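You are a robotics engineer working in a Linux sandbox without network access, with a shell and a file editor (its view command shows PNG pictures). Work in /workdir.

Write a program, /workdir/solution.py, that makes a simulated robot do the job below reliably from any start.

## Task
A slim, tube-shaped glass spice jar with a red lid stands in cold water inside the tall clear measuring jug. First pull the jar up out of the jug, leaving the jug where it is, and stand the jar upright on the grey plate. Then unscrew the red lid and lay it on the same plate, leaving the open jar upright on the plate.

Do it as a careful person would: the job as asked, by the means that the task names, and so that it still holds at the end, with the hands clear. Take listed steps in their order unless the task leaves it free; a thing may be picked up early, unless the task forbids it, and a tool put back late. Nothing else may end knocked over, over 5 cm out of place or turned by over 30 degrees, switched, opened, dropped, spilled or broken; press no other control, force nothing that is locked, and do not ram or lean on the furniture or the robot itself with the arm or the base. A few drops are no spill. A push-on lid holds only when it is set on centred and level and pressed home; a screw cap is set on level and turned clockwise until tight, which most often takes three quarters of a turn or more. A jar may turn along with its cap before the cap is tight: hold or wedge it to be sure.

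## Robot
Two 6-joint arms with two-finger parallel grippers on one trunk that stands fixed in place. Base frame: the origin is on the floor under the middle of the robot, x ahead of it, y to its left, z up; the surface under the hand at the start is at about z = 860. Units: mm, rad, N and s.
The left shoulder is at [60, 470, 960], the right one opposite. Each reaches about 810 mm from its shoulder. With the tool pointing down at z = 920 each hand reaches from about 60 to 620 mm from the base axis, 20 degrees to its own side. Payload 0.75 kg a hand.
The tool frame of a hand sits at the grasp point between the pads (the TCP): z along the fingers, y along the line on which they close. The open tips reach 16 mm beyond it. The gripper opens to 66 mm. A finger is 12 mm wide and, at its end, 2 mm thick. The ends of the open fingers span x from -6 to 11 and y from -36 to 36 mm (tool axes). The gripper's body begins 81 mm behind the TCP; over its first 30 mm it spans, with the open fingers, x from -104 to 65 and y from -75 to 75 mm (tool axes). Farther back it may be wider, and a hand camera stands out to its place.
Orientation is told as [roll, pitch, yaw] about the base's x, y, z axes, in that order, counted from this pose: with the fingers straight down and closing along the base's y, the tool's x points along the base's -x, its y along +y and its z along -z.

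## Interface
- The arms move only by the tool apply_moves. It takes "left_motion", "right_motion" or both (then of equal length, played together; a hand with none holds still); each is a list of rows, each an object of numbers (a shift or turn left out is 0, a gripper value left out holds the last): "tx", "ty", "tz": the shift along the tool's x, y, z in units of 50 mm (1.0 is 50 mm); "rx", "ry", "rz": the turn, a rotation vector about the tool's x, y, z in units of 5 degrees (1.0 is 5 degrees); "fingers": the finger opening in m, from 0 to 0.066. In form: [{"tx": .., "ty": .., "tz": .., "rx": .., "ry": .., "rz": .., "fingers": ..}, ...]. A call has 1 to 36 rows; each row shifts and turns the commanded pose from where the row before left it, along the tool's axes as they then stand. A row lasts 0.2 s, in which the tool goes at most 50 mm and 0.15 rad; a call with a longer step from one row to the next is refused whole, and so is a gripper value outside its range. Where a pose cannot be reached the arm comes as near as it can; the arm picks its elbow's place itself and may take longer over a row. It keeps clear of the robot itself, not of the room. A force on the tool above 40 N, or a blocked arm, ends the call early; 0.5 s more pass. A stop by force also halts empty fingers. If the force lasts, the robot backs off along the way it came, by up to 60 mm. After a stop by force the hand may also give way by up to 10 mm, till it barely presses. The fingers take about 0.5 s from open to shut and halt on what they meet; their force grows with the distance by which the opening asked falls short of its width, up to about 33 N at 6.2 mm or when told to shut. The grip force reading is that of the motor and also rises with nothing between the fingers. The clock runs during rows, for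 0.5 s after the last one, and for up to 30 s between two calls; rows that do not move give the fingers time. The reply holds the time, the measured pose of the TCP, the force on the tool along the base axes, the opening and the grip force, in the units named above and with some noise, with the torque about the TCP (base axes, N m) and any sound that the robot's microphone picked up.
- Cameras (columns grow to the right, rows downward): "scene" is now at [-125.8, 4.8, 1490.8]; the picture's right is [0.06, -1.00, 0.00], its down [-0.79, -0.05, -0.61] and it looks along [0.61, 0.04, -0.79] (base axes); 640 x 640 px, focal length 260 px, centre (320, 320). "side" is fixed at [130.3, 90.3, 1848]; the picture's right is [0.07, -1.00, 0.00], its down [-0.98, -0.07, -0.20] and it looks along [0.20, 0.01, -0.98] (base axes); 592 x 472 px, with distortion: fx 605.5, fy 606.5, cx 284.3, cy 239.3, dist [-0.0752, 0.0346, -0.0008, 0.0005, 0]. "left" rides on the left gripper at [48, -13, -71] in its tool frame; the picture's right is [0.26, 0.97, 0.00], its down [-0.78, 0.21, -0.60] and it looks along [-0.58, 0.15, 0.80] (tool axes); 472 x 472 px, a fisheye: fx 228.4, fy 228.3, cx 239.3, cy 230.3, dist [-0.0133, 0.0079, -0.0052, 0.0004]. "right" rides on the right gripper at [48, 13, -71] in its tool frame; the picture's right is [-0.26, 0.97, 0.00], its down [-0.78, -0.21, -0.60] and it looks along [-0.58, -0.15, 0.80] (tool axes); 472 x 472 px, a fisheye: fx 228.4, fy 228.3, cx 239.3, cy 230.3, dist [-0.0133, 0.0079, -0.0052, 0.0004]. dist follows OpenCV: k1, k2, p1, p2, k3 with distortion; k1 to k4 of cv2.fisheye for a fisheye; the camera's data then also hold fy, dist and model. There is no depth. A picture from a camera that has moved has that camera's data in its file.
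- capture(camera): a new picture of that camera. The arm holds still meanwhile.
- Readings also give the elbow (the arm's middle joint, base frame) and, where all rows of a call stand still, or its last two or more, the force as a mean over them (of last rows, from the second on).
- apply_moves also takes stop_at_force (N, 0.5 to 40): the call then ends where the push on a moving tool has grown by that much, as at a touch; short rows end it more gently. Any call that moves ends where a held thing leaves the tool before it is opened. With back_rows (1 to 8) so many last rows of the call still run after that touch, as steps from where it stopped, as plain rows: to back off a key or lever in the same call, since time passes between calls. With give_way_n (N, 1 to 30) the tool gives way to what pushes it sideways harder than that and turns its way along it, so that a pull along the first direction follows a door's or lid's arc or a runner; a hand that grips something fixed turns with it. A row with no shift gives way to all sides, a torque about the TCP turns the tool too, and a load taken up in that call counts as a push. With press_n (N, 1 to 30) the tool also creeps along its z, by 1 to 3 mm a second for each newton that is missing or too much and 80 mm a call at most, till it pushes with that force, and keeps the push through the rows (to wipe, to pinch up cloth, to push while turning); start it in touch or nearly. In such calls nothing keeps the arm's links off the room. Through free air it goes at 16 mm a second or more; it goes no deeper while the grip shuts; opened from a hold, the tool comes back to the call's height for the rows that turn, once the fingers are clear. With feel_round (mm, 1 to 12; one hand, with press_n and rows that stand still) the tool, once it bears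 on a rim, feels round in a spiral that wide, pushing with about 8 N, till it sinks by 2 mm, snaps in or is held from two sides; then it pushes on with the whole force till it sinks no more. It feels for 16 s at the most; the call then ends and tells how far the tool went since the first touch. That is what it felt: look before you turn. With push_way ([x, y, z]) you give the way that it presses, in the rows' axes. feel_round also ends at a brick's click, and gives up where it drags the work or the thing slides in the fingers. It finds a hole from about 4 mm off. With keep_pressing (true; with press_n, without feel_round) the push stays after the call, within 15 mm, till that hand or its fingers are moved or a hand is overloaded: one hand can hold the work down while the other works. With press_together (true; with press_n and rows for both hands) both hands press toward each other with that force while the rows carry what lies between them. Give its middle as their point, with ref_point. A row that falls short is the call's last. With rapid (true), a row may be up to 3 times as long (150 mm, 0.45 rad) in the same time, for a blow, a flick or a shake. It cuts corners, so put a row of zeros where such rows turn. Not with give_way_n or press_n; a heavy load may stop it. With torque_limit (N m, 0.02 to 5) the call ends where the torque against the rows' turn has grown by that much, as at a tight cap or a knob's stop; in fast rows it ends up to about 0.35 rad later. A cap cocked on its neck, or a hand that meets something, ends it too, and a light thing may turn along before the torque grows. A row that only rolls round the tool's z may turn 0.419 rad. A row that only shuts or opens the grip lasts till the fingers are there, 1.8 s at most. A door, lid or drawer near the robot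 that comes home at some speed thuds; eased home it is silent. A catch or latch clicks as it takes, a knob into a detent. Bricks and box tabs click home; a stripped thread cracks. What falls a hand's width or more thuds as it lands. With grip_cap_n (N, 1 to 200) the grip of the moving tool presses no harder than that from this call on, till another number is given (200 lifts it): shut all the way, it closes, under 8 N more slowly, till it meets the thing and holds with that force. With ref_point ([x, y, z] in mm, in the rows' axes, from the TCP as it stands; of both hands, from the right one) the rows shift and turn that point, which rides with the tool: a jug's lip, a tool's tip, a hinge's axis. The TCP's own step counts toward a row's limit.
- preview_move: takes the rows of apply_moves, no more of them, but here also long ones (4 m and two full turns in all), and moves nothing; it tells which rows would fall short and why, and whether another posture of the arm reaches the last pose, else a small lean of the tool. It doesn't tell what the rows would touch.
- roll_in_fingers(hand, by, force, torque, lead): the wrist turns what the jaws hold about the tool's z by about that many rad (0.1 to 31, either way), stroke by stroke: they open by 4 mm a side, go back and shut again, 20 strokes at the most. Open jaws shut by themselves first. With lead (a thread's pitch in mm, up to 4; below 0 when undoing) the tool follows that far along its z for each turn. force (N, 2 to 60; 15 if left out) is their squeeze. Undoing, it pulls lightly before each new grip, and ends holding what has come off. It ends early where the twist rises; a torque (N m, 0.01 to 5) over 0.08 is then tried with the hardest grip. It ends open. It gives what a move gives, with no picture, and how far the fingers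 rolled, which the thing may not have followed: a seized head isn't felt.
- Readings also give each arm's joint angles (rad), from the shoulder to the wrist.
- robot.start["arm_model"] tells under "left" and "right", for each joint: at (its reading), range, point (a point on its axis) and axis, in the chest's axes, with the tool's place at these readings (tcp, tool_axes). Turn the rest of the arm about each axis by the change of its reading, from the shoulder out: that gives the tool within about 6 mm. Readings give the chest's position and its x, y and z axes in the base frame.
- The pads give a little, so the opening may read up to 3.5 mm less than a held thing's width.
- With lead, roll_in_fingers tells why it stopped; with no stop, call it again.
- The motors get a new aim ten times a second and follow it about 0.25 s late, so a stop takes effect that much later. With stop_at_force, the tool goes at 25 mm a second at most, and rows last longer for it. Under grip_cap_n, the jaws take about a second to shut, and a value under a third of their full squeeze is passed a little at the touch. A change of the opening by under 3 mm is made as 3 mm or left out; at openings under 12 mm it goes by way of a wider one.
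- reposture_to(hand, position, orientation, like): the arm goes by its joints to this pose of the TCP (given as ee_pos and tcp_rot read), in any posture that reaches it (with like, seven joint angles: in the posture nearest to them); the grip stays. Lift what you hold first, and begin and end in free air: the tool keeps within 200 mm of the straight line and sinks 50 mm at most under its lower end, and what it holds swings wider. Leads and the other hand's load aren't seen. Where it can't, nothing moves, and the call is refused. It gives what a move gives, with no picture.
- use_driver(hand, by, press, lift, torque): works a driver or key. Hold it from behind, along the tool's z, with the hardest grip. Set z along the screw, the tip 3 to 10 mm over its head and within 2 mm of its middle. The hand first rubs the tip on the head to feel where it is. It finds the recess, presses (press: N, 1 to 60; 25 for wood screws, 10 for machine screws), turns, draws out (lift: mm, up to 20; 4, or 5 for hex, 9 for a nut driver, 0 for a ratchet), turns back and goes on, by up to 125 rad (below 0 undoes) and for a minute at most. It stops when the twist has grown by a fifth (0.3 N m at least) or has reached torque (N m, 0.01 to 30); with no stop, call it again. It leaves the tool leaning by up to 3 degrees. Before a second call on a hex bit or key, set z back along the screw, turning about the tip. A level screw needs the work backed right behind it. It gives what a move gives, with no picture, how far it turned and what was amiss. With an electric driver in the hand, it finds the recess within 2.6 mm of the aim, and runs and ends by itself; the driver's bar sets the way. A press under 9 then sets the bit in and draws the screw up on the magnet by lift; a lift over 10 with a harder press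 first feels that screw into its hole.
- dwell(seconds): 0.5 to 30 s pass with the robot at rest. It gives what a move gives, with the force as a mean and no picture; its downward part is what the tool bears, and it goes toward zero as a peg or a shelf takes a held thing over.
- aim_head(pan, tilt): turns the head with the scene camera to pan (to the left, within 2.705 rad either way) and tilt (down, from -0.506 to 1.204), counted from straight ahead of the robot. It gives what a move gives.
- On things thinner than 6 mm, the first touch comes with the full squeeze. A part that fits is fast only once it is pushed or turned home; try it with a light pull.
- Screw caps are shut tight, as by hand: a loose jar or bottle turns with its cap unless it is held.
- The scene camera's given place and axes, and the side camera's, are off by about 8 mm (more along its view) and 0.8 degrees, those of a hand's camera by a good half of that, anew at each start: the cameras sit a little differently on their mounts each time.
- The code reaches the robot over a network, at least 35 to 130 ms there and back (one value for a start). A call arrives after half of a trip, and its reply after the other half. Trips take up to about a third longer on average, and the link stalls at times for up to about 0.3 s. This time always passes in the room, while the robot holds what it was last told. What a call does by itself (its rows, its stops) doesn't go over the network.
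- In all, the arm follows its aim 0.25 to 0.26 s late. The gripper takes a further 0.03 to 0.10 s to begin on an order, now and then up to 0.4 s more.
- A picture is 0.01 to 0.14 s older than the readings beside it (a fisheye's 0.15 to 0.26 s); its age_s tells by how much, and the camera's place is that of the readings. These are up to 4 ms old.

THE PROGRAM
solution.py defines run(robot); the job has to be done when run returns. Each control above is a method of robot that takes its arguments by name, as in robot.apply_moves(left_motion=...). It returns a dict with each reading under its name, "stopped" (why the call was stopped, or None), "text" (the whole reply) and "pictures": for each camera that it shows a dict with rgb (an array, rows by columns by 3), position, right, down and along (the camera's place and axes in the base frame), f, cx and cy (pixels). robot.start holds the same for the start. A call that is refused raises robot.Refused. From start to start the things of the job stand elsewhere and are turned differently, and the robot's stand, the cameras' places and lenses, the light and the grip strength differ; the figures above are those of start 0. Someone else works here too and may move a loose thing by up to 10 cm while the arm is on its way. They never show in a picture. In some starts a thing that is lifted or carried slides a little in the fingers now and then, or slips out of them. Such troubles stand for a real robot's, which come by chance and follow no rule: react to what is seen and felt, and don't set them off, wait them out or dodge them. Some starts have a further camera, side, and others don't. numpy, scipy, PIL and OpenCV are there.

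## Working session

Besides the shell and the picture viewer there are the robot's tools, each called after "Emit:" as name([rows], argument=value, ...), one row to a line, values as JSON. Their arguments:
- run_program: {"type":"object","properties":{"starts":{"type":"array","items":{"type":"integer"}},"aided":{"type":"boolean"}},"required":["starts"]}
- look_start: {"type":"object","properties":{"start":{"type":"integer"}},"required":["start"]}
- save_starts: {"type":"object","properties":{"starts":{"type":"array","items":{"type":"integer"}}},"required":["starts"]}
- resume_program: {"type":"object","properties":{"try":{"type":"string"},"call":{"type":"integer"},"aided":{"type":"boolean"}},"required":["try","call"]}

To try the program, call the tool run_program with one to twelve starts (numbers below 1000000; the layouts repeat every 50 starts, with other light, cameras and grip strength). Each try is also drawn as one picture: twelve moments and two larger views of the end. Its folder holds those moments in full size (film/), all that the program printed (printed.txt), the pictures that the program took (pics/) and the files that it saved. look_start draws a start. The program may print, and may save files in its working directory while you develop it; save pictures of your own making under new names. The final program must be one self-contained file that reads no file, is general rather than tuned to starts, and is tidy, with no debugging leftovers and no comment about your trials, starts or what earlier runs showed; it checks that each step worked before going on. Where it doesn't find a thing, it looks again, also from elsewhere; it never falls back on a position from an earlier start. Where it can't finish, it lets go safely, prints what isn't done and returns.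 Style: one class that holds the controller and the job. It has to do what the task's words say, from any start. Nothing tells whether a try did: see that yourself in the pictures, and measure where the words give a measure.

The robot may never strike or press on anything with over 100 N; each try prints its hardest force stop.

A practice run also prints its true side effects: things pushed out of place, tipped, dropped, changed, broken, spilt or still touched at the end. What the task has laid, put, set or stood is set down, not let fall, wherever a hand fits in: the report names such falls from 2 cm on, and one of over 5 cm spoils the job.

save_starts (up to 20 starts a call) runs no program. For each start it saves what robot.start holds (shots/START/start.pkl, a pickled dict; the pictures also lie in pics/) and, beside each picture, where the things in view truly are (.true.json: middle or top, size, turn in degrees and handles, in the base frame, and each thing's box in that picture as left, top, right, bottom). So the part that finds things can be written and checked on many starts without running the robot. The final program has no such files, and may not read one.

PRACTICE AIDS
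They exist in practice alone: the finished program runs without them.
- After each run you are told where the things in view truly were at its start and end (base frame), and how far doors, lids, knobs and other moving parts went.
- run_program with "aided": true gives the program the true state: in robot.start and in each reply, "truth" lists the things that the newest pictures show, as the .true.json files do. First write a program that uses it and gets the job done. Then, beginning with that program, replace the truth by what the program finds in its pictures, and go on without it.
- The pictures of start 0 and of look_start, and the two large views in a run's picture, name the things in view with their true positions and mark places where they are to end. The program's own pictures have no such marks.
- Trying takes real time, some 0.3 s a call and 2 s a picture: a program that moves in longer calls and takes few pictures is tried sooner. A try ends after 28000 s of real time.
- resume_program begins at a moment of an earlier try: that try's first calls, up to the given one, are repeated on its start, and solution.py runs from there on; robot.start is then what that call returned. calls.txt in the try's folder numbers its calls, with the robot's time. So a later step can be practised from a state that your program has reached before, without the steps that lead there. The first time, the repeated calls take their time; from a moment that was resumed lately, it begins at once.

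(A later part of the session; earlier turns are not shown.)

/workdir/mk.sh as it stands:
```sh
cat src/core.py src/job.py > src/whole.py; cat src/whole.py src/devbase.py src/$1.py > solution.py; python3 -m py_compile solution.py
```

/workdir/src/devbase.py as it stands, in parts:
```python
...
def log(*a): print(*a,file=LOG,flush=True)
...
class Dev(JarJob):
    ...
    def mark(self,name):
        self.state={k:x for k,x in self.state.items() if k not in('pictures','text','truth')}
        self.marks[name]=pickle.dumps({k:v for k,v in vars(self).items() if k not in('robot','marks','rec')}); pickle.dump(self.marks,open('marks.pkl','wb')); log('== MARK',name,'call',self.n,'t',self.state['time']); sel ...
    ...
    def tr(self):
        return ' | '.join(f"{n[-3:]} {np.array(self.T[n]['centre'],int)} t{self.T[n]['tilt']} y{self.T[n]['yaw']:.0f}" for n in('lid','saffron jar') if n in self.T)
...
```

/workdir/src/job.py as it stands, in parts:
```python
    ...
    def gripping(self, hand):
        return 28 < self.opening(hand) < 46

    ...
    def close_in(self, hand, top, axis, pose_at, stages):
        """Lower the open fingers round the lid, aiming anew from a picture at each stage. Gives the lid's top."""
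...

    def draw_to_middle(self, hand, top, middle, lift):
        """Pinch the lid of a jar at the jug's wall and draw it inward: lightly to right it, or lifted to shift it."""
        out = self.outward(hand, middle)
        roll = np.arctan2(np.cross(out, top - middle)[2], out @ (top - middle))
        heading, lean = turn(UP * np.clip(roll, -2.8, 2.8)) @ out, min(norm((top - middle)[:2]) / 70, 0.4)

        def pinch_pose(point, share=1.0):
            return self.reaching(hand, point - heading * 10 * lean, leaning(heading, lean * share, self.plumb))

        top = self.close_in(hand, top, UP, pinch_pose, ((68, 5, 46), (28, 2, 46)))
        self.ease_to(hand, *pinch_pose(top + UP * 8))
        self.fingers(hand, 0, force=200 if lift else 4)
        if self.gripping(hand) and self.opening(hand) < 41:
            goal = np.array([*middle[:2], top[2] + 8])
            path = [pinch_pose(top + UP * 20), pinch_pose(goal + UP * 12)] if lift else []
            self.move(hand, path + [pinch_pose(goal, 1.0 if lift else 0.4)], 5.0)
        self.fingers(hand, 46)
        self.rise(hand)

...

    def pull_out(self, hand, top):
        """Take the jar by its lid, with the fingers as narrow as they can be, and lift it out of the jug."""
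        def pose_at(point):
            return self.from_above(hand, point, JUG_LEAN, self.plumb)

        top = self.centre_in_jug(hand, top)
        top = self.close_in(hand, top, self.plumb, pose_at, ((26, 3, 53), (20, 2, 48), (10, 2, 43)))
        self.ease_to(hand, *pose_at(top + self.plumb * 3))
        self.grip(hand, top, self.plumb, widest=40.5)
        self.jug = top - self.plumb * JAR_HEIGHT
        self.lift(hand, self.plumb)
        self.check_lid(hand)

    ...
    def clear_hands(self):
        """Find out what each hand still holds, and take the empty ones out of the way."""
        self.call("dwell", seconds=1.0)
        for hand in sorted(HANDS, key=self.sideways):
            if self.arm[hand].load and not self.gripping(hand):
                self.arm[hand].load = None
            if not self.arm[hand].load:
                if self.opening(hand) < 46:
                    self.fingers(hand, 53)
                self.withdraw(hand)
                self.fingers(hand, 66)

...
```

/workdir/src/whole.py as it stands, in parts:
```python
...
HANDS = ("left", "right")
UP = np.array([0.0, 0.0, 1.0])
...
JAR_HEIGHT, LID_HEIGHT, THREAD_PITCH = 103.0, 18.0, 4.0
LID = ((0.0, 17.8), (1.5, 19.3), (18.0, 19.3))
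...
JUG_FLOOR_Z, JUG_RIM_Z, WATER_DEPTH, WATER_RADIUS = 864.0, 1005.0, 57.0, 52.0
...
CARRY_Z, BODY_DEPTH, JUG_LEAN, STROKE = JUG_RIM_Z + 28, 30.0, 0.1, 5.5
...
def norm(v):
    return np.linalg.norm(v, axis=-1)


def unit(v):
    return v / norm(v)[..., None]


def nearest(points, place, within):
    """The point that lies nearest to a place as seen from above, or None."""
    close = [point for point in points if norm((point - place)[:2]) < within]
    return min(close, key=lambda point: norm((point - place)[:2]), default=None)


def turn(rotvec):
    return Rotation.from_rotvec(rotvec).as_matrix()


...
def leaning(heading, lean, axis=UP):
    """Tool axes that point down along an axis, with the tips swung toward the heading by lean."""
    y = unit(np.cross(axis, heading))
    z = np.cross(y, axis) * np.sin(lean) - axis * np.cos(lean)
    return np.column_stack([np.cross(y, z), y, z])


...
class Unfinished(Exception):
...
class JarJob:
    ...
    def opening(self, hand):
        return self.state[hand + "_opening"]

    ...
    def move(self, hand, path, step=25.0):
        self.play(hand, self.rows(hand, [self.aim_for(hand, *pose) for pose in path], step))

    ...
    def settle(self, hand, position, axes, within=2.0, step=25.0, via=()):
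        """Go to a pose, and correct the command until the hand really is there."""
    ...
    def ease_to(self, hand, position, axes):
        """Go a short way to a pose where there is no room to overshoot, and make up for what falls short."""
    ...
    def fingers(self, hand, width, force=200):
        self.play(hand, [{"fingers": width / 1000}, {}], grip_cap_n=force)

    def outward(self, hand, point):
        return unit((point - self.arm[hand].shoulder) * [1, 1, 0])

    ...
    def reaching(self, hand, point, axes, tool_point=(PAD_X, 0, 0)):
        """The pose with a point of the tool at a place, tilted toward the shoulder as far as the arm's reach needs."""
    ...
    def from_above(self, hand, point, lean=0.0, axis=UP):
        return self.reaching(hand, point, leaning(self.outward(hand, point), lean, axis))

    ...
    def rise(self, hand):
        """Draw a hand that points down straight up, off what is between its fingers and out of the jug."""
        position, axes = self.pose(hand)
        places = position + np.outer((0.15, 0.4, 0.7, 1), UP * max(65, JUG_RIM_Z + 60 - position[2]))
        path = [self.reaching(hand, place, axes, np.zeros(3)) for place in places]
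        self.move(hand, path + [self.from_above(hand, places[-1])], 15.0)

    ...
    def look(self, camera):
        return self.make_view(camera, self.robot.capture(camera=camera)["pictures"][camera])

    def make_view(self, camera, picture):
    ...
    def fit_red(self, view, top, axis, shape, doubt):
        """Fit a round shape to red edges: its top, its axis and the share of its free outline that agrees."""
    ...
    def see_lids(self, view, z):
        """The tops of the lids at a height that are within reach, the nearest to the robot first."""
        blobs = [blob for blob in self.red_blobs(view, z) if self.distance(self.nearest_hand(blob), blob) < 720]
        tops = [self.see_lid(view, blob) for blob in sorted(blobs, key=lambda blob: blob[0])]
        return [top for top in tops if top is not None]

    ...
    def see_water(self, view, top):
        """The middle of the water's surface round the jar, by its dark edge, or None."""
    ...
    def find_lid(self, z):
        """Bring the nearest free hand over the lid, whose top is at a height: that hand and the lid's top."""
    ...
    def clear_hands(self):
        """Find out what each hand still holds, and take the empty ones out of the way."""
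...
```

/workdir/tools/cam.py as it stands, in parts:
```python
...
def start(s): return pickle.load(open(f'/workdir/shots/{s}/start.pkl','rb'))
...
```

View /workdir/out/m.png

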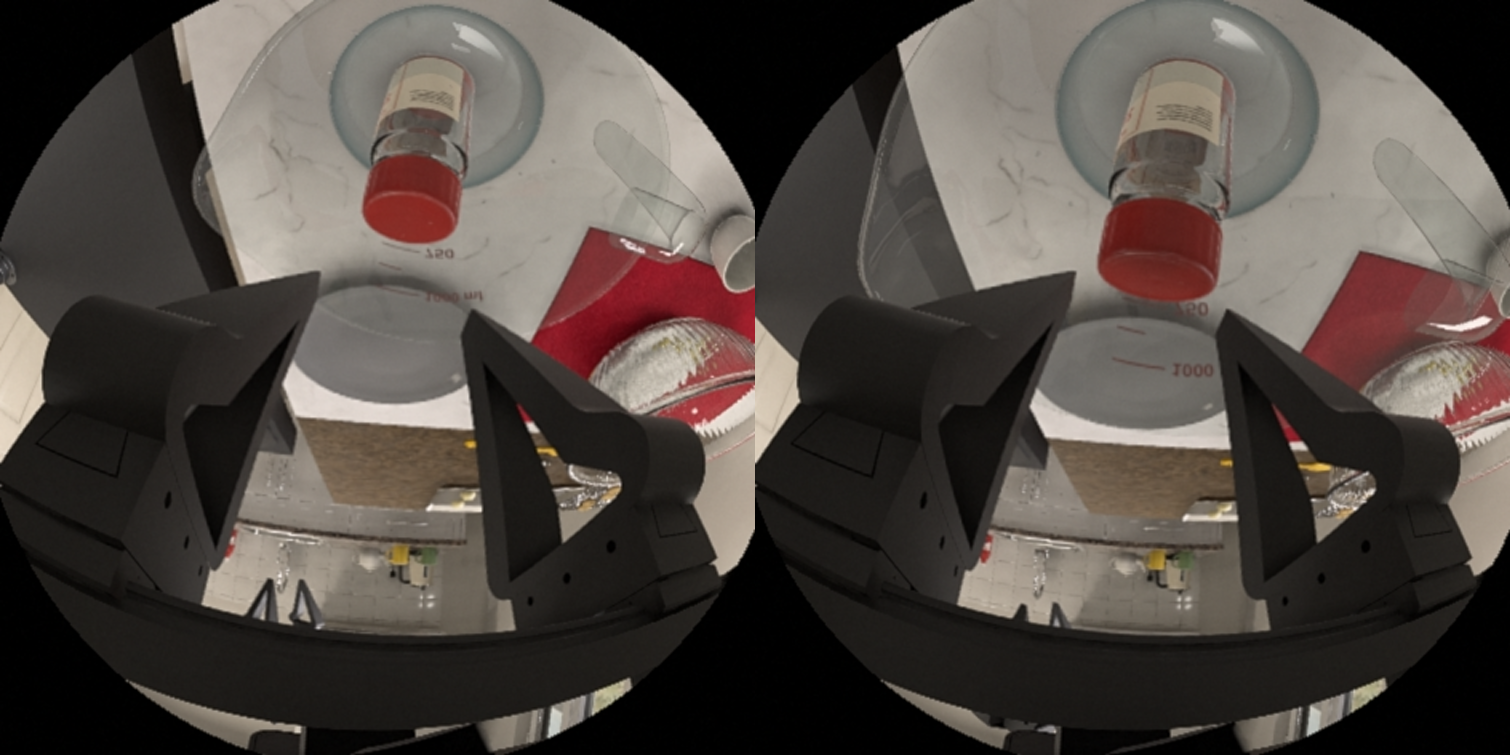

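```bash
cd /workdir && python3 - <<'E'
j=open('src/job.py').read()
a=j.index("    def draw_to_middle"); b=j.index("    def pull_out")
j=j[:a]+'''    def draw_to_middle(self, hand, top, middle):
        """Pinch the lid of a jar near the jug's wall and draw it inward: lightly if it leans, else lifted."""
        out = self.outward(hand, middle)
        roll = np.arctan2(np.cross(out, top - middle)[2], out @ (top - middle))
        heading, lean = turn(UP * np.clip(roll, -2.8, 2.8)) @ out, min(norm((top - middle)[:2]) / 70, 0.4)

        def pinch_pose(point, lean=lean):
            return self.reaching(hand, point - heading * 14 * lean, leaning(heading, lean, self.plumb))

        self.settle(hand, *pinch_pose(top + UP * 55), within=5)
        view, axes = self.look(hand), (self.plumb, unit(self.plumb * 75 + (top - middle) * [1, 1, 0]))
        fits = [self.fit_red(view, top, axis, LID, [20, 20, 8, 0.001, 0.001]) for axis in axes]
        leans = lean > 0.3 and fits[1][2] > fits[0][2]
        top = self.close_in(hand, *fits[int(leans)][:2], pinch_pose, [(40, 2, 45)])
        self.ease_to(hand, *pinch_pose(top + UP * 6))
        self.fingers(hand, 0, force=4 if leans else 200)
        if self.gripping(hand) and self.opening(hand) < 41:
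            goal = np.array([*middle[:2], top[2] + 6])
            path = [] if leans else [pinch_pose(top + UP * 18), pinch_pose(goal + UP * 12)]
            self.move(hand, path + [pinch_pose(goal, 0.15 if leans else lean)], 5.0)
        self.fingers(hand, 45)
        self.rise(hand)

    def centre_in_jug(self, hand, top):
        """Bring the jar to the jug's middle, the only place where the hand has room. Gives the lid's top."""
        for _ in range(5):
            self.settle(hand, *self.from_above(hand, top + UP * 68, JUG_LEAN), within=5)
            view = self.look(hand)
            top = nearest(self.see_lids(view, top[2]), top, 150)
            water = None if top is None else self.see_water(view, top)
            if water is None:
                raise Unfinished("the jar is not seen in the jug")
            if self.plumb is None:
                self.plumb = unit(top - water) if norm((top - water)[:2]) < 10 else UP
            middle = water + self.plumb * WATER_DEPTH
            if norm((top - middle)[:2]) < 6:
                return top
            self.draw_to_middle(hand, top, middle)
            top = np.array([*middle[:2], JUG_FLOOR_Z + JAR_HEIGHT])
        raise Unfinished("the jar does not stay in the jug's middle")

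'''+j[b:]
j=j.replace('''                if self.opening(hand) < 46:
                    self.fingers(hand, 53)
''','''                if self.state[hand + "_gripper_force"] > 2:
                    self.fingers(hand, np.clip(self.opening(hand) + 8, 46, 66))
''')
open('src/job.py','w').write(j)
E
sh mk.sh exp10
```

```text
(no output)
```

Emit:
resume_program(try="016_start566", call=28, aided=true)

```text
start 566: the program ran to its end; ended at 69 s after 15 calls; force stops 0; side effects: none; picture: runs/022_start566/film.png
truly, at the start (base frame, mm): saffron jar middle [390.0, 134.0, 914.0], turned -90.0 degrees; side plate middle [373.0, -119.0, 870.0], turned 8.0 degrees; lid middle [390.0, 134.0, 958.0], turned -90.0 degrees; measuring jug middle [405.0, 134.0, 932.0], turned 0.0 degrees; dish of chopped pistachios middle [600.0, 300.0, 875.0], turned -90.0 degrees; pestle middle [580.0, 434.0, 879.0], turned -82.0 degrees; utensil drawer middle [463.0, 160.0, 742.0], slid to 0.0 (shut 0.0, open 340.0); pinch bowl middle [663.0, 89.0, 881.0], turned -90.0 degrees; ramekin of semolina middle [720.0, 310.0, 883.0], turned -90.0 degrees
truly, at the end (base frame, mm): saffron jar middle [380.0, 118.0, 916.0], turned -79.0 degrees; side plate middle [373.0, -119.0, 870.0], turned 8.0 degrees; measuring jug middle [400.0, 133.0, 932.0], turned 5.0 degrees; lid middle [376.0, 101.0, 957.0], turned -79.0 degrees; pestle middle [580.0, 434.0, 879.0], turned -82.0 degrees; dish of chopped pistachios middle [600.0, 300.0, 875.0], turned -90.0 degrees; utensil drawer middle [463.0, 160.0, 742.0], slid to 0.0 (shut 0.0, open 340.0)
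truly, parts that move: utensil drawer slides from 0 (shut) to 340 (open) mm: 0 at the start, 0 to 0 on the way, 0 at the end
```

```bash
cd /workdir && cat runs/022_start566/log.txt | cut -c1-230 | head -60
```

```text
   MOVED measuring jug [149.0, 64.0, 895.0] [404.0, 133.0, 932.0] 0.0
  look #0 scene lid [380 103 957] t23 y-89 | jar [384 120 916] t23 y-89
     red scene [369.1 104.9 965.6] [0. 0.] -> [368.9 104.3 965.4] [0. 0.] 0.98
     red scene [552.6 -63.9 972.5] [0. 0.] -> [552.6 -63.9 972.5] [0. 0.] 0.00
   settle l [ 355.1  120.7 1122.3] [-2.3  1.8  5.8] lead [ 2.3 -1.8 -5.8]
  look #1 left lid [380 103 957] t23 y-89 | jar [384 120 916] t23 y-89
     red left [370.6 103.2 967. ] [0. 0.] -> [370.4 103.4 966.5] [-0.  0.] 0.85
     red left [579.9   6.7 957.9] [0. 0.] -> [583.    7.  957.9] [-0. -0.] 0.18
   settle l [ 372.8  100.7 1034.8] [1.3 0.  0.4] lead [ 0.9 -1.8 -6.1]
  look #2 left lid [380 103 957] t23 y-89 | jar [384 120 916] t23 y-89
     red left [375.1 105.1 966.5] [0. 0.] -> [375.8 104.7 963.3] [-0. -0.] 0.78
     red left [459.8  63.5 969.4] [0. 0.] -> [461.   62.  969.3] [-0.  0.] 0.32
     red left [534.6   6.7 956.6] [0. 0.] -> [545.4   6.6 956.7] [-0. -0.] 0.25
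     water [  6.   28.5 -57. ]
   settle l [ 376.3  107.  1019.7] [0.9 0.5 0.5] lead [-0.  -2.4 -6.6]
  look #3 left lid [380 104 957] t23 y-90 | jar [384 120 916] t23 y-90
     red left [375.8 104.7 963.3] [0. 0.] -> [378.8 100.  963.2] [-0. -0.] 0.60
     red left [375.8 104.7 963.3] [ -4.3 -20.3] -> [378.3 100.4 967.5] [ -4.3 -20.3] 1.00
   MOVED measuring jug [404.0, 134.0, 932.0] [397.0, 131.0, 935.0] 5.0
UNFINISHED Unfinished('the left arm is held up') settle < settle < close_in < draw_to_middle < centre_in_jug < pull_out < run
   rise left 59.5 [ 374.4   84.9 1026. ] z [ -3.4 -23.9 -52. ] F [1.0, -0.3, 34.9] T [0.53, 0.63, -0.2] op 65.5 0.0 lid [375  97 958] t26 y-82 | jar [379 116 918] t26 y-82
   MOVED measuring jug [397.0, 130.0, 935.0] [400.0, 133.0, 932.0] 5.0
== MARK end call 107 t 68.5
```

```bash
cd /workdir && python3 - <<'E'
j=open('src/job.py').read()
a=j.index("        self.settle(hand, *pinch_pose(top + UP * 55), within=5)"); b=j.index("        self.ease_to(hand, *pinch_pose(top + UP * 6))")
j=j[:a]+'''        self.fingers(hand, 45)
        axes = [self.plumb] + [unit(self.plumb + heading * 0.42)] * (lean > 0.3)
        for height in (55, 32):
            self.settle(hand, *pinch_pose(top + UP * height), step=15.0)
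            view = self.look(hand)
            top, axis, share = max((self.fit_red(view, top, axis, LID, [20, 20, 8, 0.001, 0.001]) for axis in axes),
                                   key=lambda fit: fit[2])
            if share < 0.55:
                raise Unfinished("the lid is not where it was")
        leans = axis @ self.plumb < 0.98
'''+j[b:]
open('src/job.py','w').write(j)
E
sh mk.sh exp10
```

```text
(no output)
```

Emit:
resume_program(try="016_start566", call=28, aided=true)

```text
start 566: the program crashed; ended at 50 s after 6 calls; force stops 0; side effects: none; picture: runs/023_start566/film.png
truly, at the start (base frame, mm): saffron jar middle [390.0, 134.0, 914.0], turned -90.0 degrees; side plate middle [373.0, -119.0, 870.0], turned 8.0 degrees; lid middle [390.0, 134.0, 958.0], turned -90.0 degrees; measuring jug middle [405.0, 134.0, 932.0], turned 0.0 degrees; dish of chopped pistachios middle [600.0, 300.0, 875.0], turned -90.0 degrees; pestle middle [580.0, 434.0, 879.0], turned -82.0 degrees; utensil drawer middle [463.0, 160.0, 742.0], slid to 0.0 (shut 0.0, open 340.0); pinch bowl middle [663.0, 89.0, 881.0], turned -90.0 degrees; ramekin of semolina middle [720.0, 310.0, 883.0], turned -90.0 degrees
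truly, at the end (base frame, mm): saffron jar middle [384.0, 120.0, 916.0], turned -89.0 degrees; side plate middle [373.0, -119.0, 870.0], turned 8.0 degrees; lid middle [380.0, 103.0, 957.0], turned -89.0 degrees; measuring jug middle [404.0, 133.0, 932.0], turned 0.0 degrees; utensil drawer middle [463.0, 160.0, 742.0], slid to 0.0 (shut 0.0, open 340.0); pinch bowl middle [663.0, 89.0, 881.0], turned -90.0 degrees; dish of chopped pistachios middle [600.0, 300.0, 875.0], turned -90.0 degrees; fluted ramekin middle [737.0, 120.0, 879.0], turned -90.0 degrees; mixing bowl middle [700.0, -100.0, 919.0], turned -90.0 degrees; pestle middle [580.0, 434.0, 879.0], turned -82.0 degrees; ramekin of semolina middle [720.0, 310.0, 883.0], turned -90.0 degrees
truly, parts that move: utensil drawer slides from 0 (shut) to 340 (open) mm: 0 at the start, 0 to 0 on the way, 0 at the end
Traceback (most recent call last):
  File "solution.py", line 1110, in run
    hand,top=j.find_lid(967.); j.pull_out(hand,top)
                               ~~~~~~~~~~^^^^^^^^^^
  File "solution.py", line 709, in pull_out
    top = self.centre_in_jug(hand, top)
  File "solution.py", line 700, in centre_in_jug
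    self.draw_to_middle(hand, top, middle)
    ~~~~~~~~~~~~~~~~~~~^^^^^^^^^^^^^^^^^^^
  File "solution.py", line 668, in draw_to_middle
    axes = [self.plumb] + [unit(self.plumb + heading * 0.42)] * (lean > 0.3)
                          ~~~~~~~~~~~~~~~~~~~~~~~~~~~~~~~~~~~~^~~~~~~~~~~~~~
TypeError: can't multiply sequence by non-int of type 'numpy.bool'
```

```bash
cd /workdir && cat runs/023_start566/log.txt | cut -c1-230 | tail -n +13 | head -60
```

```text
     red left [462.7  62.4 967.5] [0. 0.] -> [463.   61.1 967.5] [0. 0.] 0.28
     red left [532.6   4.3 957.7] [0. 0.] -> [539.6   0.9 957.7] [ 0. -0.] 0.20
     water [  6.  27. -57.]
```

```bash
cd /workdir && python3 - <<'E'
j=open('src/job.py').read()
j=j.replace("axes = [self.plumb] + [unit(self.plumb + heading * 0.42)] * (lean > 0.3)","axes = self.plumb, unit(self.plumb + heading * 0.42)")
open('src/job.py','w').write(j)
E
sh mk.sh exp10
```

```text
(no output)
```

Emit:
resume_program(try="016_start566", call=28, aided=true)

```text
start 566: the program ran to its end; ended at 111 s after 43 calls; force stops 0; side effects: saffron jar/cap is still touched; picture: runs/024_start566/film.png
truly, at the start (base frame, mm): saffron jar middle [390.0, 134.0, 914.0], turned -90.0 degrees; side plate middle [373.0, -119.0, 870.0], turned 8.0 degrees; lid middle [390.0, 134.0, 958.0], turned -90.0 degrees; measuring jug middle [405.0, 134.0, 932.0], turned 0.0 degrees; dish of chopped pistachios middle [600.0, 300.0, 875.0], turned -90.0 degrees; pestle middle [580.0, 434.0, 879.0], turned -82.0 degrees; utensil drawer middle [463.0, 160.0, 742.0], slid to 0.0 (shut 0.0, open 340.0); pinch bowl middle [663.0, 89.0, 881.0], turned -90.0 degrees; ramekin of semolina middle [720.0, 310.0, 883.0],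 turned -90.0 degrees
truly, at the end (base frame, mm): saffron jar middle [381.0, 134.0, 1078.0], turned -85.0 degrees; side plate middle [373.0, -119.0, 870.0], turned 8.0 degrees; lid middle [378.0, 136.0, 1123.0], turned -85.0 degrees; measuring jug middle [400.0, 135.0, 932.0], turned 4.0 degrees; dish of chopped pistachios middle [600.0, 300.0, 875.0], turned -90.0 degrees; pinch bowl middle [663.0, 89.0, 881.0], turned -90.0 degrees; utensil drawer middle [463.0, 160.0, 742.0], slid to 0.0 (shut 0.0, open 340.0); pestle middle [580.0, 434.0, 879.0], turned -82.0 degrees; fluted ramekin middle [737.0, 120.0, 879.0], turned -90.0 degrees
truly, parts that move: utensil drawer slides from 0 (shut) to 340 (open) mm: 0 at the start, 0 to 0 on the way, 0 at the end
```

```bash
cd /workdir && cat runs/024_start566/log.txt | cut -c1-230 | tail -n +13 | head -60
```

```text
     water [  6.   28.5 -57. ]
   settle l [ 376.   107.3 1019.6] [ 0.5 -0.4 -0.3] lead [ 0.8 -1.5 -5.7]
  look #3 left lid [380 104 957] t23 y-90 | jar [384 120 916] t23 y-90
     red left [375.5 105.1 963.2] [0. 0.] -> [378.5 100.2 963.3] [-0. -0.] 0.62
     red left [375.5 105.1 963.2] [ -4.6 -21.7] -> [377.9 100.5 967.6] [ -4.6 -21.7] 0.93
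   settle l [ 378.3  102.8 1001. ] [-0.1  0.2  1.2] lead [ 0.9 -1.7 -6.9]
  look #4 left lid [380 104 957] t23 y-90 | jar [384 120 916] t23 y-90
     red left [377.9 100.5 967.6] [0. 0.] -> [379.4 104.3 966. ] [-0. -0.] 0.70
     red left [377.9 100.5 967.6] [ -4.6 -21.7] -> [378.5 101.  967.9] [ -4.6 -21.7] 1.00
   MOVED measuring jug [404.0, 134.0, 932.0] [401.0, 131.0, 935.0] 0.0
   ease l [379.  103.2 975.3] [ 0.1  0.3 -0.5] lead [ 0.9 -1.7 -6.9]
   MOVED measuring jug [401.0, 131.0, 935.0] [400.0, 133.0, 933.0] 2.0
   MOVED measuring jug [400.0, 133.0, 933.0] [400.0, 135.0, 932.0] 4.0
   rise left 63.5 [380.6 133.3 970.4] z [ -2.2  -8.  -56.7] F [-4.5, 4.7, 1.3] T [0.07, 0.12, -0.02] op 44.9 0.1 lid [385 145 959] t1 y-89 | jar [385 144 914] t1 y-89
   settle l [ 384.   131.  1035.4] [ 0.4 -0.7 -1.8] lead [ 0.5 -1.  -5.1]
  look #5 left lid [392 140 958] t0 y-89 | jar [392 140 914] t0 y-89
     red left [385.7 140.3 966.6] [0. 0.] -> [387.4 140.7 965.3] [0. 0.] 0.88
     red left [469.7  52.8 959.3] [0. 0.] -> [471.4  52.4 959.3] [0. 0.] 0.18
     red left [615.6  32.6 960.7] [0. 0.] -> [614.7  31.9 960.7] [0. 0.] 0.50
     water [ -9.   -7.5 -57. ]
   settle l [ 388.3  141.4 1020.9] [0.2 0.7 0.5] lead [ 0.3 -1.7 -5.6]
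  look #6 left lid [392 140 958] t0 y-89 | jar [392 140 914] t0 y-89
     red left [387.4 140.7 965.3] [0. 0.] -> [388.  140.7 964.4] [ 0. -0.] 0.92
     red left [387.4 140.7 965.3] [17.  14.2] -> [390.7 143.2 963.7] [17.  14.2] 0.78
   settle l [388.9 141.5 997. ] [-0.4 -1.2  0.1] lead [ 0.7 -0.4 -5.7]
  look #7 left lid [392 140 958] t0 y-89 | jar [392 140 914] t0 y-89
     red left [388.  140.7 964.4] [0. 0.] -> [388.8 142.1 964.8] [ 0. -0.] 0.93
     red left [388.  140.7 964.4] [17.  14.2] -> [391.5 144.6 963.8] [17.  14.2] 0.65
   ease l [389.7 142.8 971.4] [-1.8 -1.   1.4] [-0.3  0.3 -0.9] lead [ 2.5  0.6 -7.1]
   rise left 85.8 [382.2 136.2 969. ] z [  7.3   6.3 -56.5] F [0.1, 0.3, 5.3] T [-0.24, -0.1, -0.06] op 44.9 0.1 lid [385 131 959] t0 y-87 | jar [385 131 914] t0 y-87
   settle l [ 380.8  130.6 1035.4] [ 2.5  2.4 -1. ] lead [-0.  -1.9 -6.1]
  look #8 left lid [385 131 958] t0 y-87 | jar [385 131 914] t0 y-87
     red left [379.8 132.3 966.6] [0. 0.] -> [380.6 131.9 966.3] [0. 0.] 0.90
     red left [469.5  52.7 960. ] [0. 0.] -> [470.8  50.6 960. ] [0. 0.] 0.18
     red left [617.2  32.1 960.7] [0. 0.] -> [616.3  32.3 960.6] [ 0. -0.] 0.57
     water [ -3.    1.5 -57. ]
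   settle l [383.1 129.3 992.7] [-0.4 -1.2 -0.4] lead [ 0.4 -0.7 -5.7]
  look #9 left lid [385 131 958] t0 y-87 | jar [385 131 914] t0 y-87
     red left [381.1 132.8 966.3] [0. 0.] -> [382.6 132.9 966.7] [0. 0.] 0.93
   settle l [385.1 130.4 987.1] [1.4 0.1 1.2] lead [-1.1 -0.8 -7. ]
  look #10 left lid [385 131 958] t0 y-87 | jar [385 131 914] t0 y-87
     red left [381.9 133.4 966.2] [0. 0.] -> [383.  132.9 966.2] [0. 0.] 0.92
   settle l [385.4 130.3 976.5] [-1.1  0.1 -0.9] lead [ 0.1 -0.9 -6. ]
  look #11 left lid [385 131 959] t0 y-87 | jar [385 131 914] t0 y-87
     red left [383.7 132.5 966.7] [0. 0.] -> [383.2 133.4 967.1] [0. 0.] 0.88
   ease l [385.7 130.8 970.5] [-1.2  0.5  0.7] lead [ 0.1 -0.9 -6. ]
   grip left 106.4 [385.3 131.2 970.1] z [  4.   -3.9 -57. ] F [10.1, -9.6, 13.1] T [0.3, 0.45, -0.04] op 38.2 33.5 lid [385 130 959] t1 y-86 | jar [385 131 914] t1 y-86
   settle l [ 379.4  137.3 1138.9] [-1.1  0.5 -4.4] lead [ 1.2 -1.3 -1.6]
  look #12 left lid [ 378  136 1123] t4 y-85 | jar [ 381  134 1078] t4 y-85
     red left [ 376.6  138.6 1132. ] [-2.7  2.7] -> [ 375.8  139.7 1134.2] [-2.7  2.7] 0.83
     red left [ 383.8  135.4 1125.5] [-2.7  2.7] -> [ 375.8  139.8 1134.2] [-2.7  2.7] 0.86
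     red left [ 380.6  135.8 1110.2] [-2.7  2.7] -> [ 380.8  137.4 1111.3] [-2.7  2.7] 0.28
== MARK end call 135 t 111.2
```

```bash
cd /workdir && cat > src/exp11.py <<'E'
def run(robot):
    j=Dev(robot)
    for hand in HANDS: j.make_view(hand,robot.start["pictures"][hand])
    j.clear_hands(); hand,top=j.find_lid(967.); top=j.centre_in_jug(hand,top); c=top.copy()
    out=j.outward(hand,top); rng=np.random.default_rng(int(abs(top[0]*10)))
    a0=rng.uniform(0,2*np.pi)
    for k in range(4):
        ang=(a0+k*np.pi/2+np.pi)%(2*np.pi)-np.pi; h=turn(UP*np.clip(ang,-2.8,2.8))@out
        def pp(point,lean): return j.reaching(hand,point-h*14*lean,leaning(h,lean,j.plumb))
        j.mark(f'make{k}'); log('angle',np.degrees(ang),'lean' if k!=2 else 'upright')
        try:
            j.fingers(hand,45); top=j.close_in(hand,top,UP,lambda p:pp(p,.1),[(55,3,45),(28,2,45)]); j.ease_to(hand,*pp(top+UP*6,.1)); j.fingers(hand,0)
            if k!=2:
                g=c-h*10; j.move(hand,[pp(top+UP*18,.1),pp(g+UP*18,.1),pp(g+UP*5,.1)],5.); j.fingers(hand,45); j.fingers(hand,0,4)
                j.move(hand,[pp(c+h*37+UP*8,.4)],4.)
            else:
                g=c+h*25; j.move(hand,[pp(top+UP*18,.1),pp(g+UP*18,.1),pp(g+UP*5,.1)],5.)
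            j.fingers(hand,45); j.rise(hand); j.fingers(hand,66)
            j.mark(f'test{k}')
            hand,top=j.find_lid(967.); top=j.centre_in_jug(hand,top); c=top.copy(); log('CENTRED',j.tr(),j.T['measuring jug']['centre'])
        except Unfinished as e:
            log('UNFINISHED',repr(e),' < '.join(fr.name for fr in traceback.extract_tb(e.__traceback__)[::-1])); j.clear_hands()
            try: hand,top=j.find_lid(967.); top=j.centre_in_jug(hand,top); c=top.copy(); log('CENTRED',j.tr(),j.T['measuring jug']['centre'])
            except Unfinished as e: log('UNFINISHED again',repr(e)); break
    j.mark('end')
E
sh mk.sh exp11
```

```text
(no output)
```

Emit:
run_program(starts=[39,8,2], aided=true)

```text
start 39: the program ran to its end; ended at 460 s after 243 calls; force stops 0; side effects: none; picture: runs/025_start39/film.png
truly, at the start (base frame, mm): saffron jar middle [440.0, 44.0, 914.0], turned -90.0 degrees; side plate middle [402.0, -346.0, 870.0], turned 10.0 degrees; lid middle [440.0, 44.0, 958.0], turned -90.0 degrees; measuring jug middle [455.0, 44.0, 932.0], turned 0.0 degrees
truly, at the end (base frame, mm): saffron jar middle [417.0, 68.0, 914.0], turned -93.0 degrees; side plate middle [402.0, -346.0, 870.0], turned 10.0 degrees; lid middle [417.0, 68.0, 958.0], turned -93.0 degrees; measuring jug middle [427.0, 58.0, 932.0], turned -27.0 degrees; utensil drawer middle [513.0, 60.0, 742.0], slid to 0.0 (shut 0.0, open 340.0); dish of chopped pistachios middle [650.0, 200.0, 875.0], turned -90.0 degrees; pinch bowl middle [713.0, -11.0, 881.0], turned -90.0 degrees; pestle middle [630.0, 344.0, 879.0], turned -82.0 degrees; fluted ramekin middle [787.0, 20.0, 879.0], turned -90.0 degrees; ramekin of semolina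 middle [770.0, 210.0, 883.0], turned -90.0 degrees; mixing bowl middle [750.0, -200.0, 919.0], turned -90.0 degrees
truly, parts that move: utensil drawer slides from 0 (shut) to 340 (open) mm: 0 at the start, 0 to 0 on the way, 0 at the end

start 8: the program ran to its end; ended at 243 s after 129 calls; force stops 0; side effects: none; picture: runs/025_start8/film.png
truly, at the start (base frame, mm): saffron jar middle [440.0, 59.0, 914.0], turned -90.0 degrees; side plate middle [387.0, -175.0, 870.0], turned -114.0 degrees; lid middle [440.0, 59.0, 958.0], turned -90.0 degrees; measuring jug middle [455.0, 59.0, 932.0], turned 0.0 degrees
truly, at the end (base frame, mm): saffron jar middle [431.0, 46.0, 916.0], turned -131.0 degrees; side plate middle [387.0, -175.0, 870.0], turned -114.0 degrees; lid middle [417.0, 33.0, 957.0], turned -131.0 degrees; measuring jug middle [449.0, 59.0, 932.0], turned -5.0 degrees; pestle middle [630.0, 359.0, 879.0], turned -82.0 degrees
truly, parts that move: utensil drawer slides from 0 (shut) to 340 (open) mm: 0 at the start, 0 to 0 on the way, 0 at the end

start 2: the program ran to its end; ended at 308 s after 179 calls; force stops 0; side effects: saffron jar tipped; picture: runs/025_start2/film.png
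truly, at the start (base frame, mm): saffron jar middle [490.0, 214.0, 914.0], turned -90.0 degrees; side plate middle [459.0, 11.0, 870.0], turned 11.0 degrees; lid middle [490.0, 214.0, 958.0], turned -90.0 degrees; measuring jug middle [505.0, 214.0, 932.0], turned 0.0 degrees; linen drawer middle [563.0, -570.0, 742.0], slid to 0.0 (shut 0.0, open 340.0); spatula middle [730.0, -435.0, 864.0], turned -8.0 degrees; dish of chopped pistachios middle [700.0, 250.0, 875.0], turned -90.0 degrees; teaspoon middle [740.0, -495.0, 867.0], turned -5.0 degrees; utensil drawer middle [563.0, 110.0, 742.0], slid to 0.0 (shut 0.0, open 340.0); nankhatai round middle [700.0, -755.0, 873.0], turned 10.0 degrees; pestle middle [680.0, 514.0, 879.0], turned -82.0 degrees
truly, at the end (base frame, mm): saffron jar middle [498.0, 210.0, 911.0], turned -156.0 degrees; side plate middle [459.0, 11.0, 870.0], turned 11.0 degrees; measuring jug middle [513.0, 211.0, 932.0], turned 1.0 degrees; lid middle [526.0, 227.0, 942.0], turned -156.0 degrees
truly, parts that move: linen drawer slides from 0 (shut) to 340 (open) mm: 0 at the start, 0 to 0 on the way, 0 at the end; utensil drawer slides from 0 (shut) to 340 (open) mm: 0 at the start, 0 to 0 on the way, 0 at the end
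```

```bash
cd /workdir && for d in runs/025*; do echo == $d; grep "MARK\|angle\|UNFIN\|STOP\|KEY\|MOVED\|CENTRED\|water\|rise" $d/log.txt | sed 's/rise left [0-9.]* \[[^]]*\] z \(\[[^]]*\]\) .* op/rise \1 op/' | cut -c1-170; done
```

```text
== runs/025_start2
   rise [ -0.6   0.3 -57.3] op 66.0 0.0 lid [490 214 958] t0 y-90 | jar [490 214 914] t0 y-90
   rise right 7.5 [ 396.  -470.3 1036.3] z [ -0.5   0.  -57.3] F [0.2, 1.3, 0.9] T [-0.09, 0.06, -0.02] op 66.0 0.1 lid [490 214 958] t0 y-90 | jar [490 214 914] t0 y-90
     water [  1.5   0.  -57. ]
== MARK make0 call 12 t 18.5
angle 153.67487738327057 lean
   MOVED measuring jug [505.0, 214.0, 932.0] [504.0, 216.0, 932.0] 1.0
   rise [ -9.9  18.4 -53.3] op 44.9 0.1 lid [469 243 958] t19 y-96 | jar [478 231 916] t19 y-96
== MARK test0 call 27 t 52.5
   rise [  0.2   0.3 -57.3] op 66.0 0.1 lid [469 242 958] t19 y-96 | jar [478 231 916] t19 y-96
     water [ 21. -27. -57.]
   MOVED measuring jug [503.0, 217.0, 932.0] [505.0, 215.0, 933.0] 0.0
   MOVED measuring jug [505.0, 215.0, 933.0] [506.0, 212.0, 933.0] 4.0
   rise [ -5.1   7.7 -56.5] op 44.5 0.0 lid [494 210 959] t1 y-106 | jar [494 210 915] t1 y-106
   MOVED measuring jug [506.0, 212.0, 933.0] [505.0, 213.0, 932.0] 3.0
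     water [ -1.5   1.5 -57. ]
CENTRED lid [493 210 958] t0 y-107 | jar [493 210 914] t0 y-107 [505.0, 213.0, 932.0]
== MARK make1 call 53 t 97.4
angle -116.32512261672944 lean
   MOVED measuring jug [505.0, 213.0, 932.0] [509.0, 212.0, 932.0] 0.0
   MOVED measuring jug [508.0, 211.0, 932.0] [509.0, 208.0, 932.0] -3.0
   rise [-17.8 -11.7 -53.2] op 44.5 0.1 lid [480 200 959] t1 y-149 | jar [479 200 914] t1 y-149
== MARK test1 call 67 t 126.8
     water [ 16.5   9.  -57. ]
   rise [-11.1  -7.2 -55.8] op 44.5 0.0 lid [492 207 958] t0 y-149 | jar [492 207 914] t0 y-149
     water [  4.5   1.5 -57. ]
CENTRED lid [492 207 958] t0 y-149 | jar [492 207 914] t0 y-149 [509.0, 208.0, 932.0]
== MARK make2 call 84 t 156.0
angle -26.32512261672944 upright
   MOVED measuring jug [509.0, 208.0, 932.0] [509.0, 206.0, 933.0] -1.0
   MOVED measuring jug [509.0, 206.0, 933.0] [510.0, 205.0, 934.0] -1.0
   rise [  4.5  -4.5 -57. ] op 44.9 0.0 lid [511 187 959] t2 y-159 | jar [510 188 915] t2 y-159
   MOVED measuring jug [510.0, 205.0, 934.0] [508.0, 207.0, 932.0] -1.0
== MARK test2 call 95 t 173.3
     water [-13.5  19.5 -57. ]
   MOVED measuring jug [508.0, 207.0, 932.0] [510.0, 210.0, 933.0] 2.0
   rise [ 13.3 -15.8 -53.4] op 44.5 0.1 lid [496 207 959] t1 y-161 | jar [496 206 915] t1 y-161
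     water [  1.5   3.  -57. ]
CENTRED lid [496 206 958] t0 y-161 | jar [496 206 914] t0 y-161 [510.0, 209.0, 932.0]
== MARK make3 call 113 t 200.3
angle 63.67487738327056 lean
   MOVED measuring jug [511.0, 208.0, 933.0] [514.0, 209.0, 933.0] 3.0
   rise [ 19.   12.5 -52.6] op 44.5 0.0 lid [527 224 958] t22 y-163 | jar [513 216 917] t22 y-163
   MOVED measuring jug [514.0, 209.0, 933.0] [512.0, 209.0, 932.0] 2.0
== MARK test3 call 127 t 226.1
     water [-24. -15. -57.]
   rise [  8.9   5.1 -56.4] op 44.9 0.1 lid [526 227 942] t47 y-156 | jar [498 210 911] t47 y-156
UNFINISHED Unfinished('the jar is not seen in the jug') centre_in_jug < run
   rise [  4.9  -3.  -57. ] op 44.9 0.1 lid [526 227 942] t47 y-156 | jar [498 210 911] t47 y-156
UNFINISHED again Unfinished('the lid is not found')
== MARK end call 179 t 307.5
== runs/025_start39
   rise [ -1.9  -1.  -57.3] op 66.0 0.0 lid [440  44 958] t0 y-90 | jar [440  44 914] t0 y-90
     water [  0.   0. -57.]
== MARK make0 call 11 t 18.9
angle -154.42866551849463 lean
   MOVED measuring jug [455.0, 44.0, 932.0] [438.0, 47.0, 934.0] -19.0
   KEY left hand out of reach, approached as far as the arm can row 1 (row 1: the arm can't take that pose from this posture; short by 0.0 mm and 0.07 rad)
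UNFINISHED Unfinished('left hand out of reach, approached as far as the arm can') play < play < fingers < run
   rise [ -3.8 -10.8 -56.1] op 44.7 0.1 lid [445  77 959] t20 y-128 | jar [434  66 917] t20 y-128
   MOVED measuring jug [438.0, 47.0, 934.0] [438.0, 55.0, 932.0] -17.0
   rise [ -0.4   0.2 -57.3] op 65.8 0.0 lid [452  74 957] t22 y-116 | jar [437  67 916] t22 y-116
     water [-28.5 -13.5 -57. ]
   rise [  9.4   2.  -56.5] op 44.7 0.0 lid [418  58 959] t0 y-120 | jar [417  58 914] t0 y-120
     water [  6.    1.5 -57. ]
   rise [  0.3  -6.9 -56.9] op 44.7 0.1 lid [422  59 959] t0 y-122 | jar [422  59 914] t0 y-122
     water [  0.    1.5 -57. ]
CENTRED lid [422  59 958] t0 y-122 | jar [422  59 914] t0 y-122 [437.0, 55.0, 932.0]
== MARK make1 call 80 t 158.3
angle -64.42866551849464 lean
   MOVED measuring jug [437.0, 56.0, 932.0] [436.0, 53.0, 933.0] -18.0
   rise [ -8.5 -19.5 -53.2] op 44.7 0.0 lid [409  35 959] t1 y-110 | jar [408  35 914] t1 y-110
== MARK test1 call 99 t 200.3
     water [ 16.5  21.  -57. ]
   MOVED measuring jug [436.0, 52.0, 932.0] [434.0, 54.0, 933.0] -19.0
   rise [-12.1 -18.8 -52.8] op 45.0 0.0 lid [417  53 959] t0 y-109 | jar [417  53 914] t0 y-109
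     water [  3.   6. -57.]
   rise [ -0.7  -7.3 -56.8] op 45.5 0.0 lid [417  60 958] t0 y-109 | jar [417  60 914] t0 y-109
     water [  3.   0. -57.]
CENTRED lid [416  60 958] t0 y-109 | jar [416  60 914] t0 y-109 [434.0, 53.0, 932.0]
== MARK make2 call 131 t 258.4
angle 25.571334481505364 upright
   rise [  9.1  -6.5 -56.2] op 45.0 0.0 lid [442  43 958] t0 y-110 | jar [442  43 914] t0 y-110
== MARK test2 call 143 t 279.2
     water [-19.5  15.  -57. ]
   rise [ 15.6 -12.3 -53.8] op 41.1 0.0 lid [428  53 959] t1 y-111 | jar [428  52 915] t1 y-111
     water [ -9.    7.5 -57. ]
   rise [  7.1  -6.2 -56.5] op 44.7 0.0 lid [422  60 958] t0 y-111 | jar [422  60 914] t0 y-111
     water [ -3.   0. -57.]
CENTRED lid [422  60 958] t0 y-111 | jar [422  60 914] t0 y-111 [433.0, 54.0, 932.0]
== MARK make3 call 181 t 347.0
angle 115.57133448150536 lean
   MOVED measuring jug [433.0, 54.0, 933.0] [432.0, 51.0, 933.0] -22.0
   MOVED measuring jug [432.0, 51.0, 932.0] [430.0, 56.0, 933.0] -25.0
   MOVED measuring jug [430.0, 56.0, 933.0] [428.0, 59.0, 932.0] -29.0
   rise [ 14.8  13.6 -53.7] op 44.5 0.0 lid [434  78 960] t5 y-116 | jar [437  75 915] t5 y-116
== MARK test3 call 195 t 377.2
     water None
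UNFINISHED Unfinished('the jar is not seen in the jug') centre_in_jug < run
   rise [  9.8 -10.4 -55.5] op 65.5 0.0 lid [444  70 959] t3 y-111 | jar [442  71 915] t3 y-111
     water [-22.5  -7.5 -57. ]
   MOVED measuring jug [428.0, 59.0, 932.0] [427.0, 58.0, 933.0] -27.0
   rise [ 18.1   6.5 -54. ] op 45.0 0.0 lid [421  69 959] t0 y-93 | jar [421  69 914] t0 y-93
     water [ -7.5  -3.  -57. ]
   rise [  6.2   1.8 -56.9] op 45.0 0.0 lid [417  68 958] t0 y-93 | jar [417  68 914] t0 y-93
     water [ -3.   -1.5 -57. ]
CENTRED lid [417  68 958] t0 y-93 | jar [417  68 914] t0 y-93 [427.0, 58.0, 932.0]
== MARK end call 243 t 459.9
== runs/025_start8
   rise [  0.2  -0.6 -57.3] op 66.1 0.1 lid [440  59 958] t0 y-90 | jar [440  59 914] t0 y-90
     water [  3.   6. -57.]
== MARK make0 call 15 t 24.3
angle -113.02227407767472 lean
   MOVED measuring jug [455.0, 59.0, 932.0] [454.0, 60.0, 933.0] 0.0
   MOVED measuring jug [455.0, 60.0, 932.0] [454.0, 63.0, 934.0] 0.0
   MOVED measuring jug [454.0, 63.0, 934.0] [454.0, 60.0, 932.0] 0.0
   MOVED measuring jug [454.0, 60.0, 932.0] [450.0, 61.0, 935.0] -2.0
   rise [ -7.3 -15.  -54.8] op 44.4 0.1 lid [424  33 961] t21 y-138 | jar [435  45 919] t21 y-138
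   MOVED measuring jug [450.0, 61.0, 935.0] [449.0, 59.0, 932.0] -5.0
== MARK test0 call 32 t 67.0
   rise [  0.3  -0.2 -57.3] op 65.8 0.1 lid [417  33 957] t24 y-131 | jar [431  46 916] t24 y-131
   rise [ -0.4   0.3 -57.3] op 65.8 0.1 lid [417  33 957] t24 y-131 | jar [431  46 916] t24 y-131
   rise [ -0.4   0.4 -57.3] op 65.8 0.0 lid [417  33 957] t24 y-131 | jar [431  46 916] t24 y-131
   rise [  0.1   0.1 -57.3] op 65.8 0.0 lid [417  33 957] t24 y-131 | jar [431  46 916] t24 y-131
   rise [ -0.   -0.2 -57.3] op 65.8 0.2 lid [417  33 957] t24 y-131 | jar [431  46 916] t24 y-131
   rise [ -0.1   0.2 -57.3] op 65.8 0.0 lid [417  33 957] t24 y-131 | jar [431  46 916] t24 y-131
UNFINISHED Unfinished('the lid is not found') find_lid < run
   rise [  0.2  -0.2 -57.3] op 65.8 0.2 lid [417  33 957] t24 y-131 | jar [431  46 916] t24 y-131
   rise [ -0.1   0.2 -57.3] op 65.8 0.0 lid [417  33 957] t24 y-131 | jar [431  46 916] t24 y-131
   rise [ -0.3   0.4 -57.3] op 65.8 0.0 lid [417  33 957] t24 y-131 | jar [431  46 916] t24 y-131
   rise [  0.2  -0.  -57.3] op 65.8 0.0 lid [417  33 957] t24 y-131 | jar [431  46 916] t24 y-131
UNFINISHED again Unfinished('the lid is not found')
== MARK end call 129 t 242.9
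```

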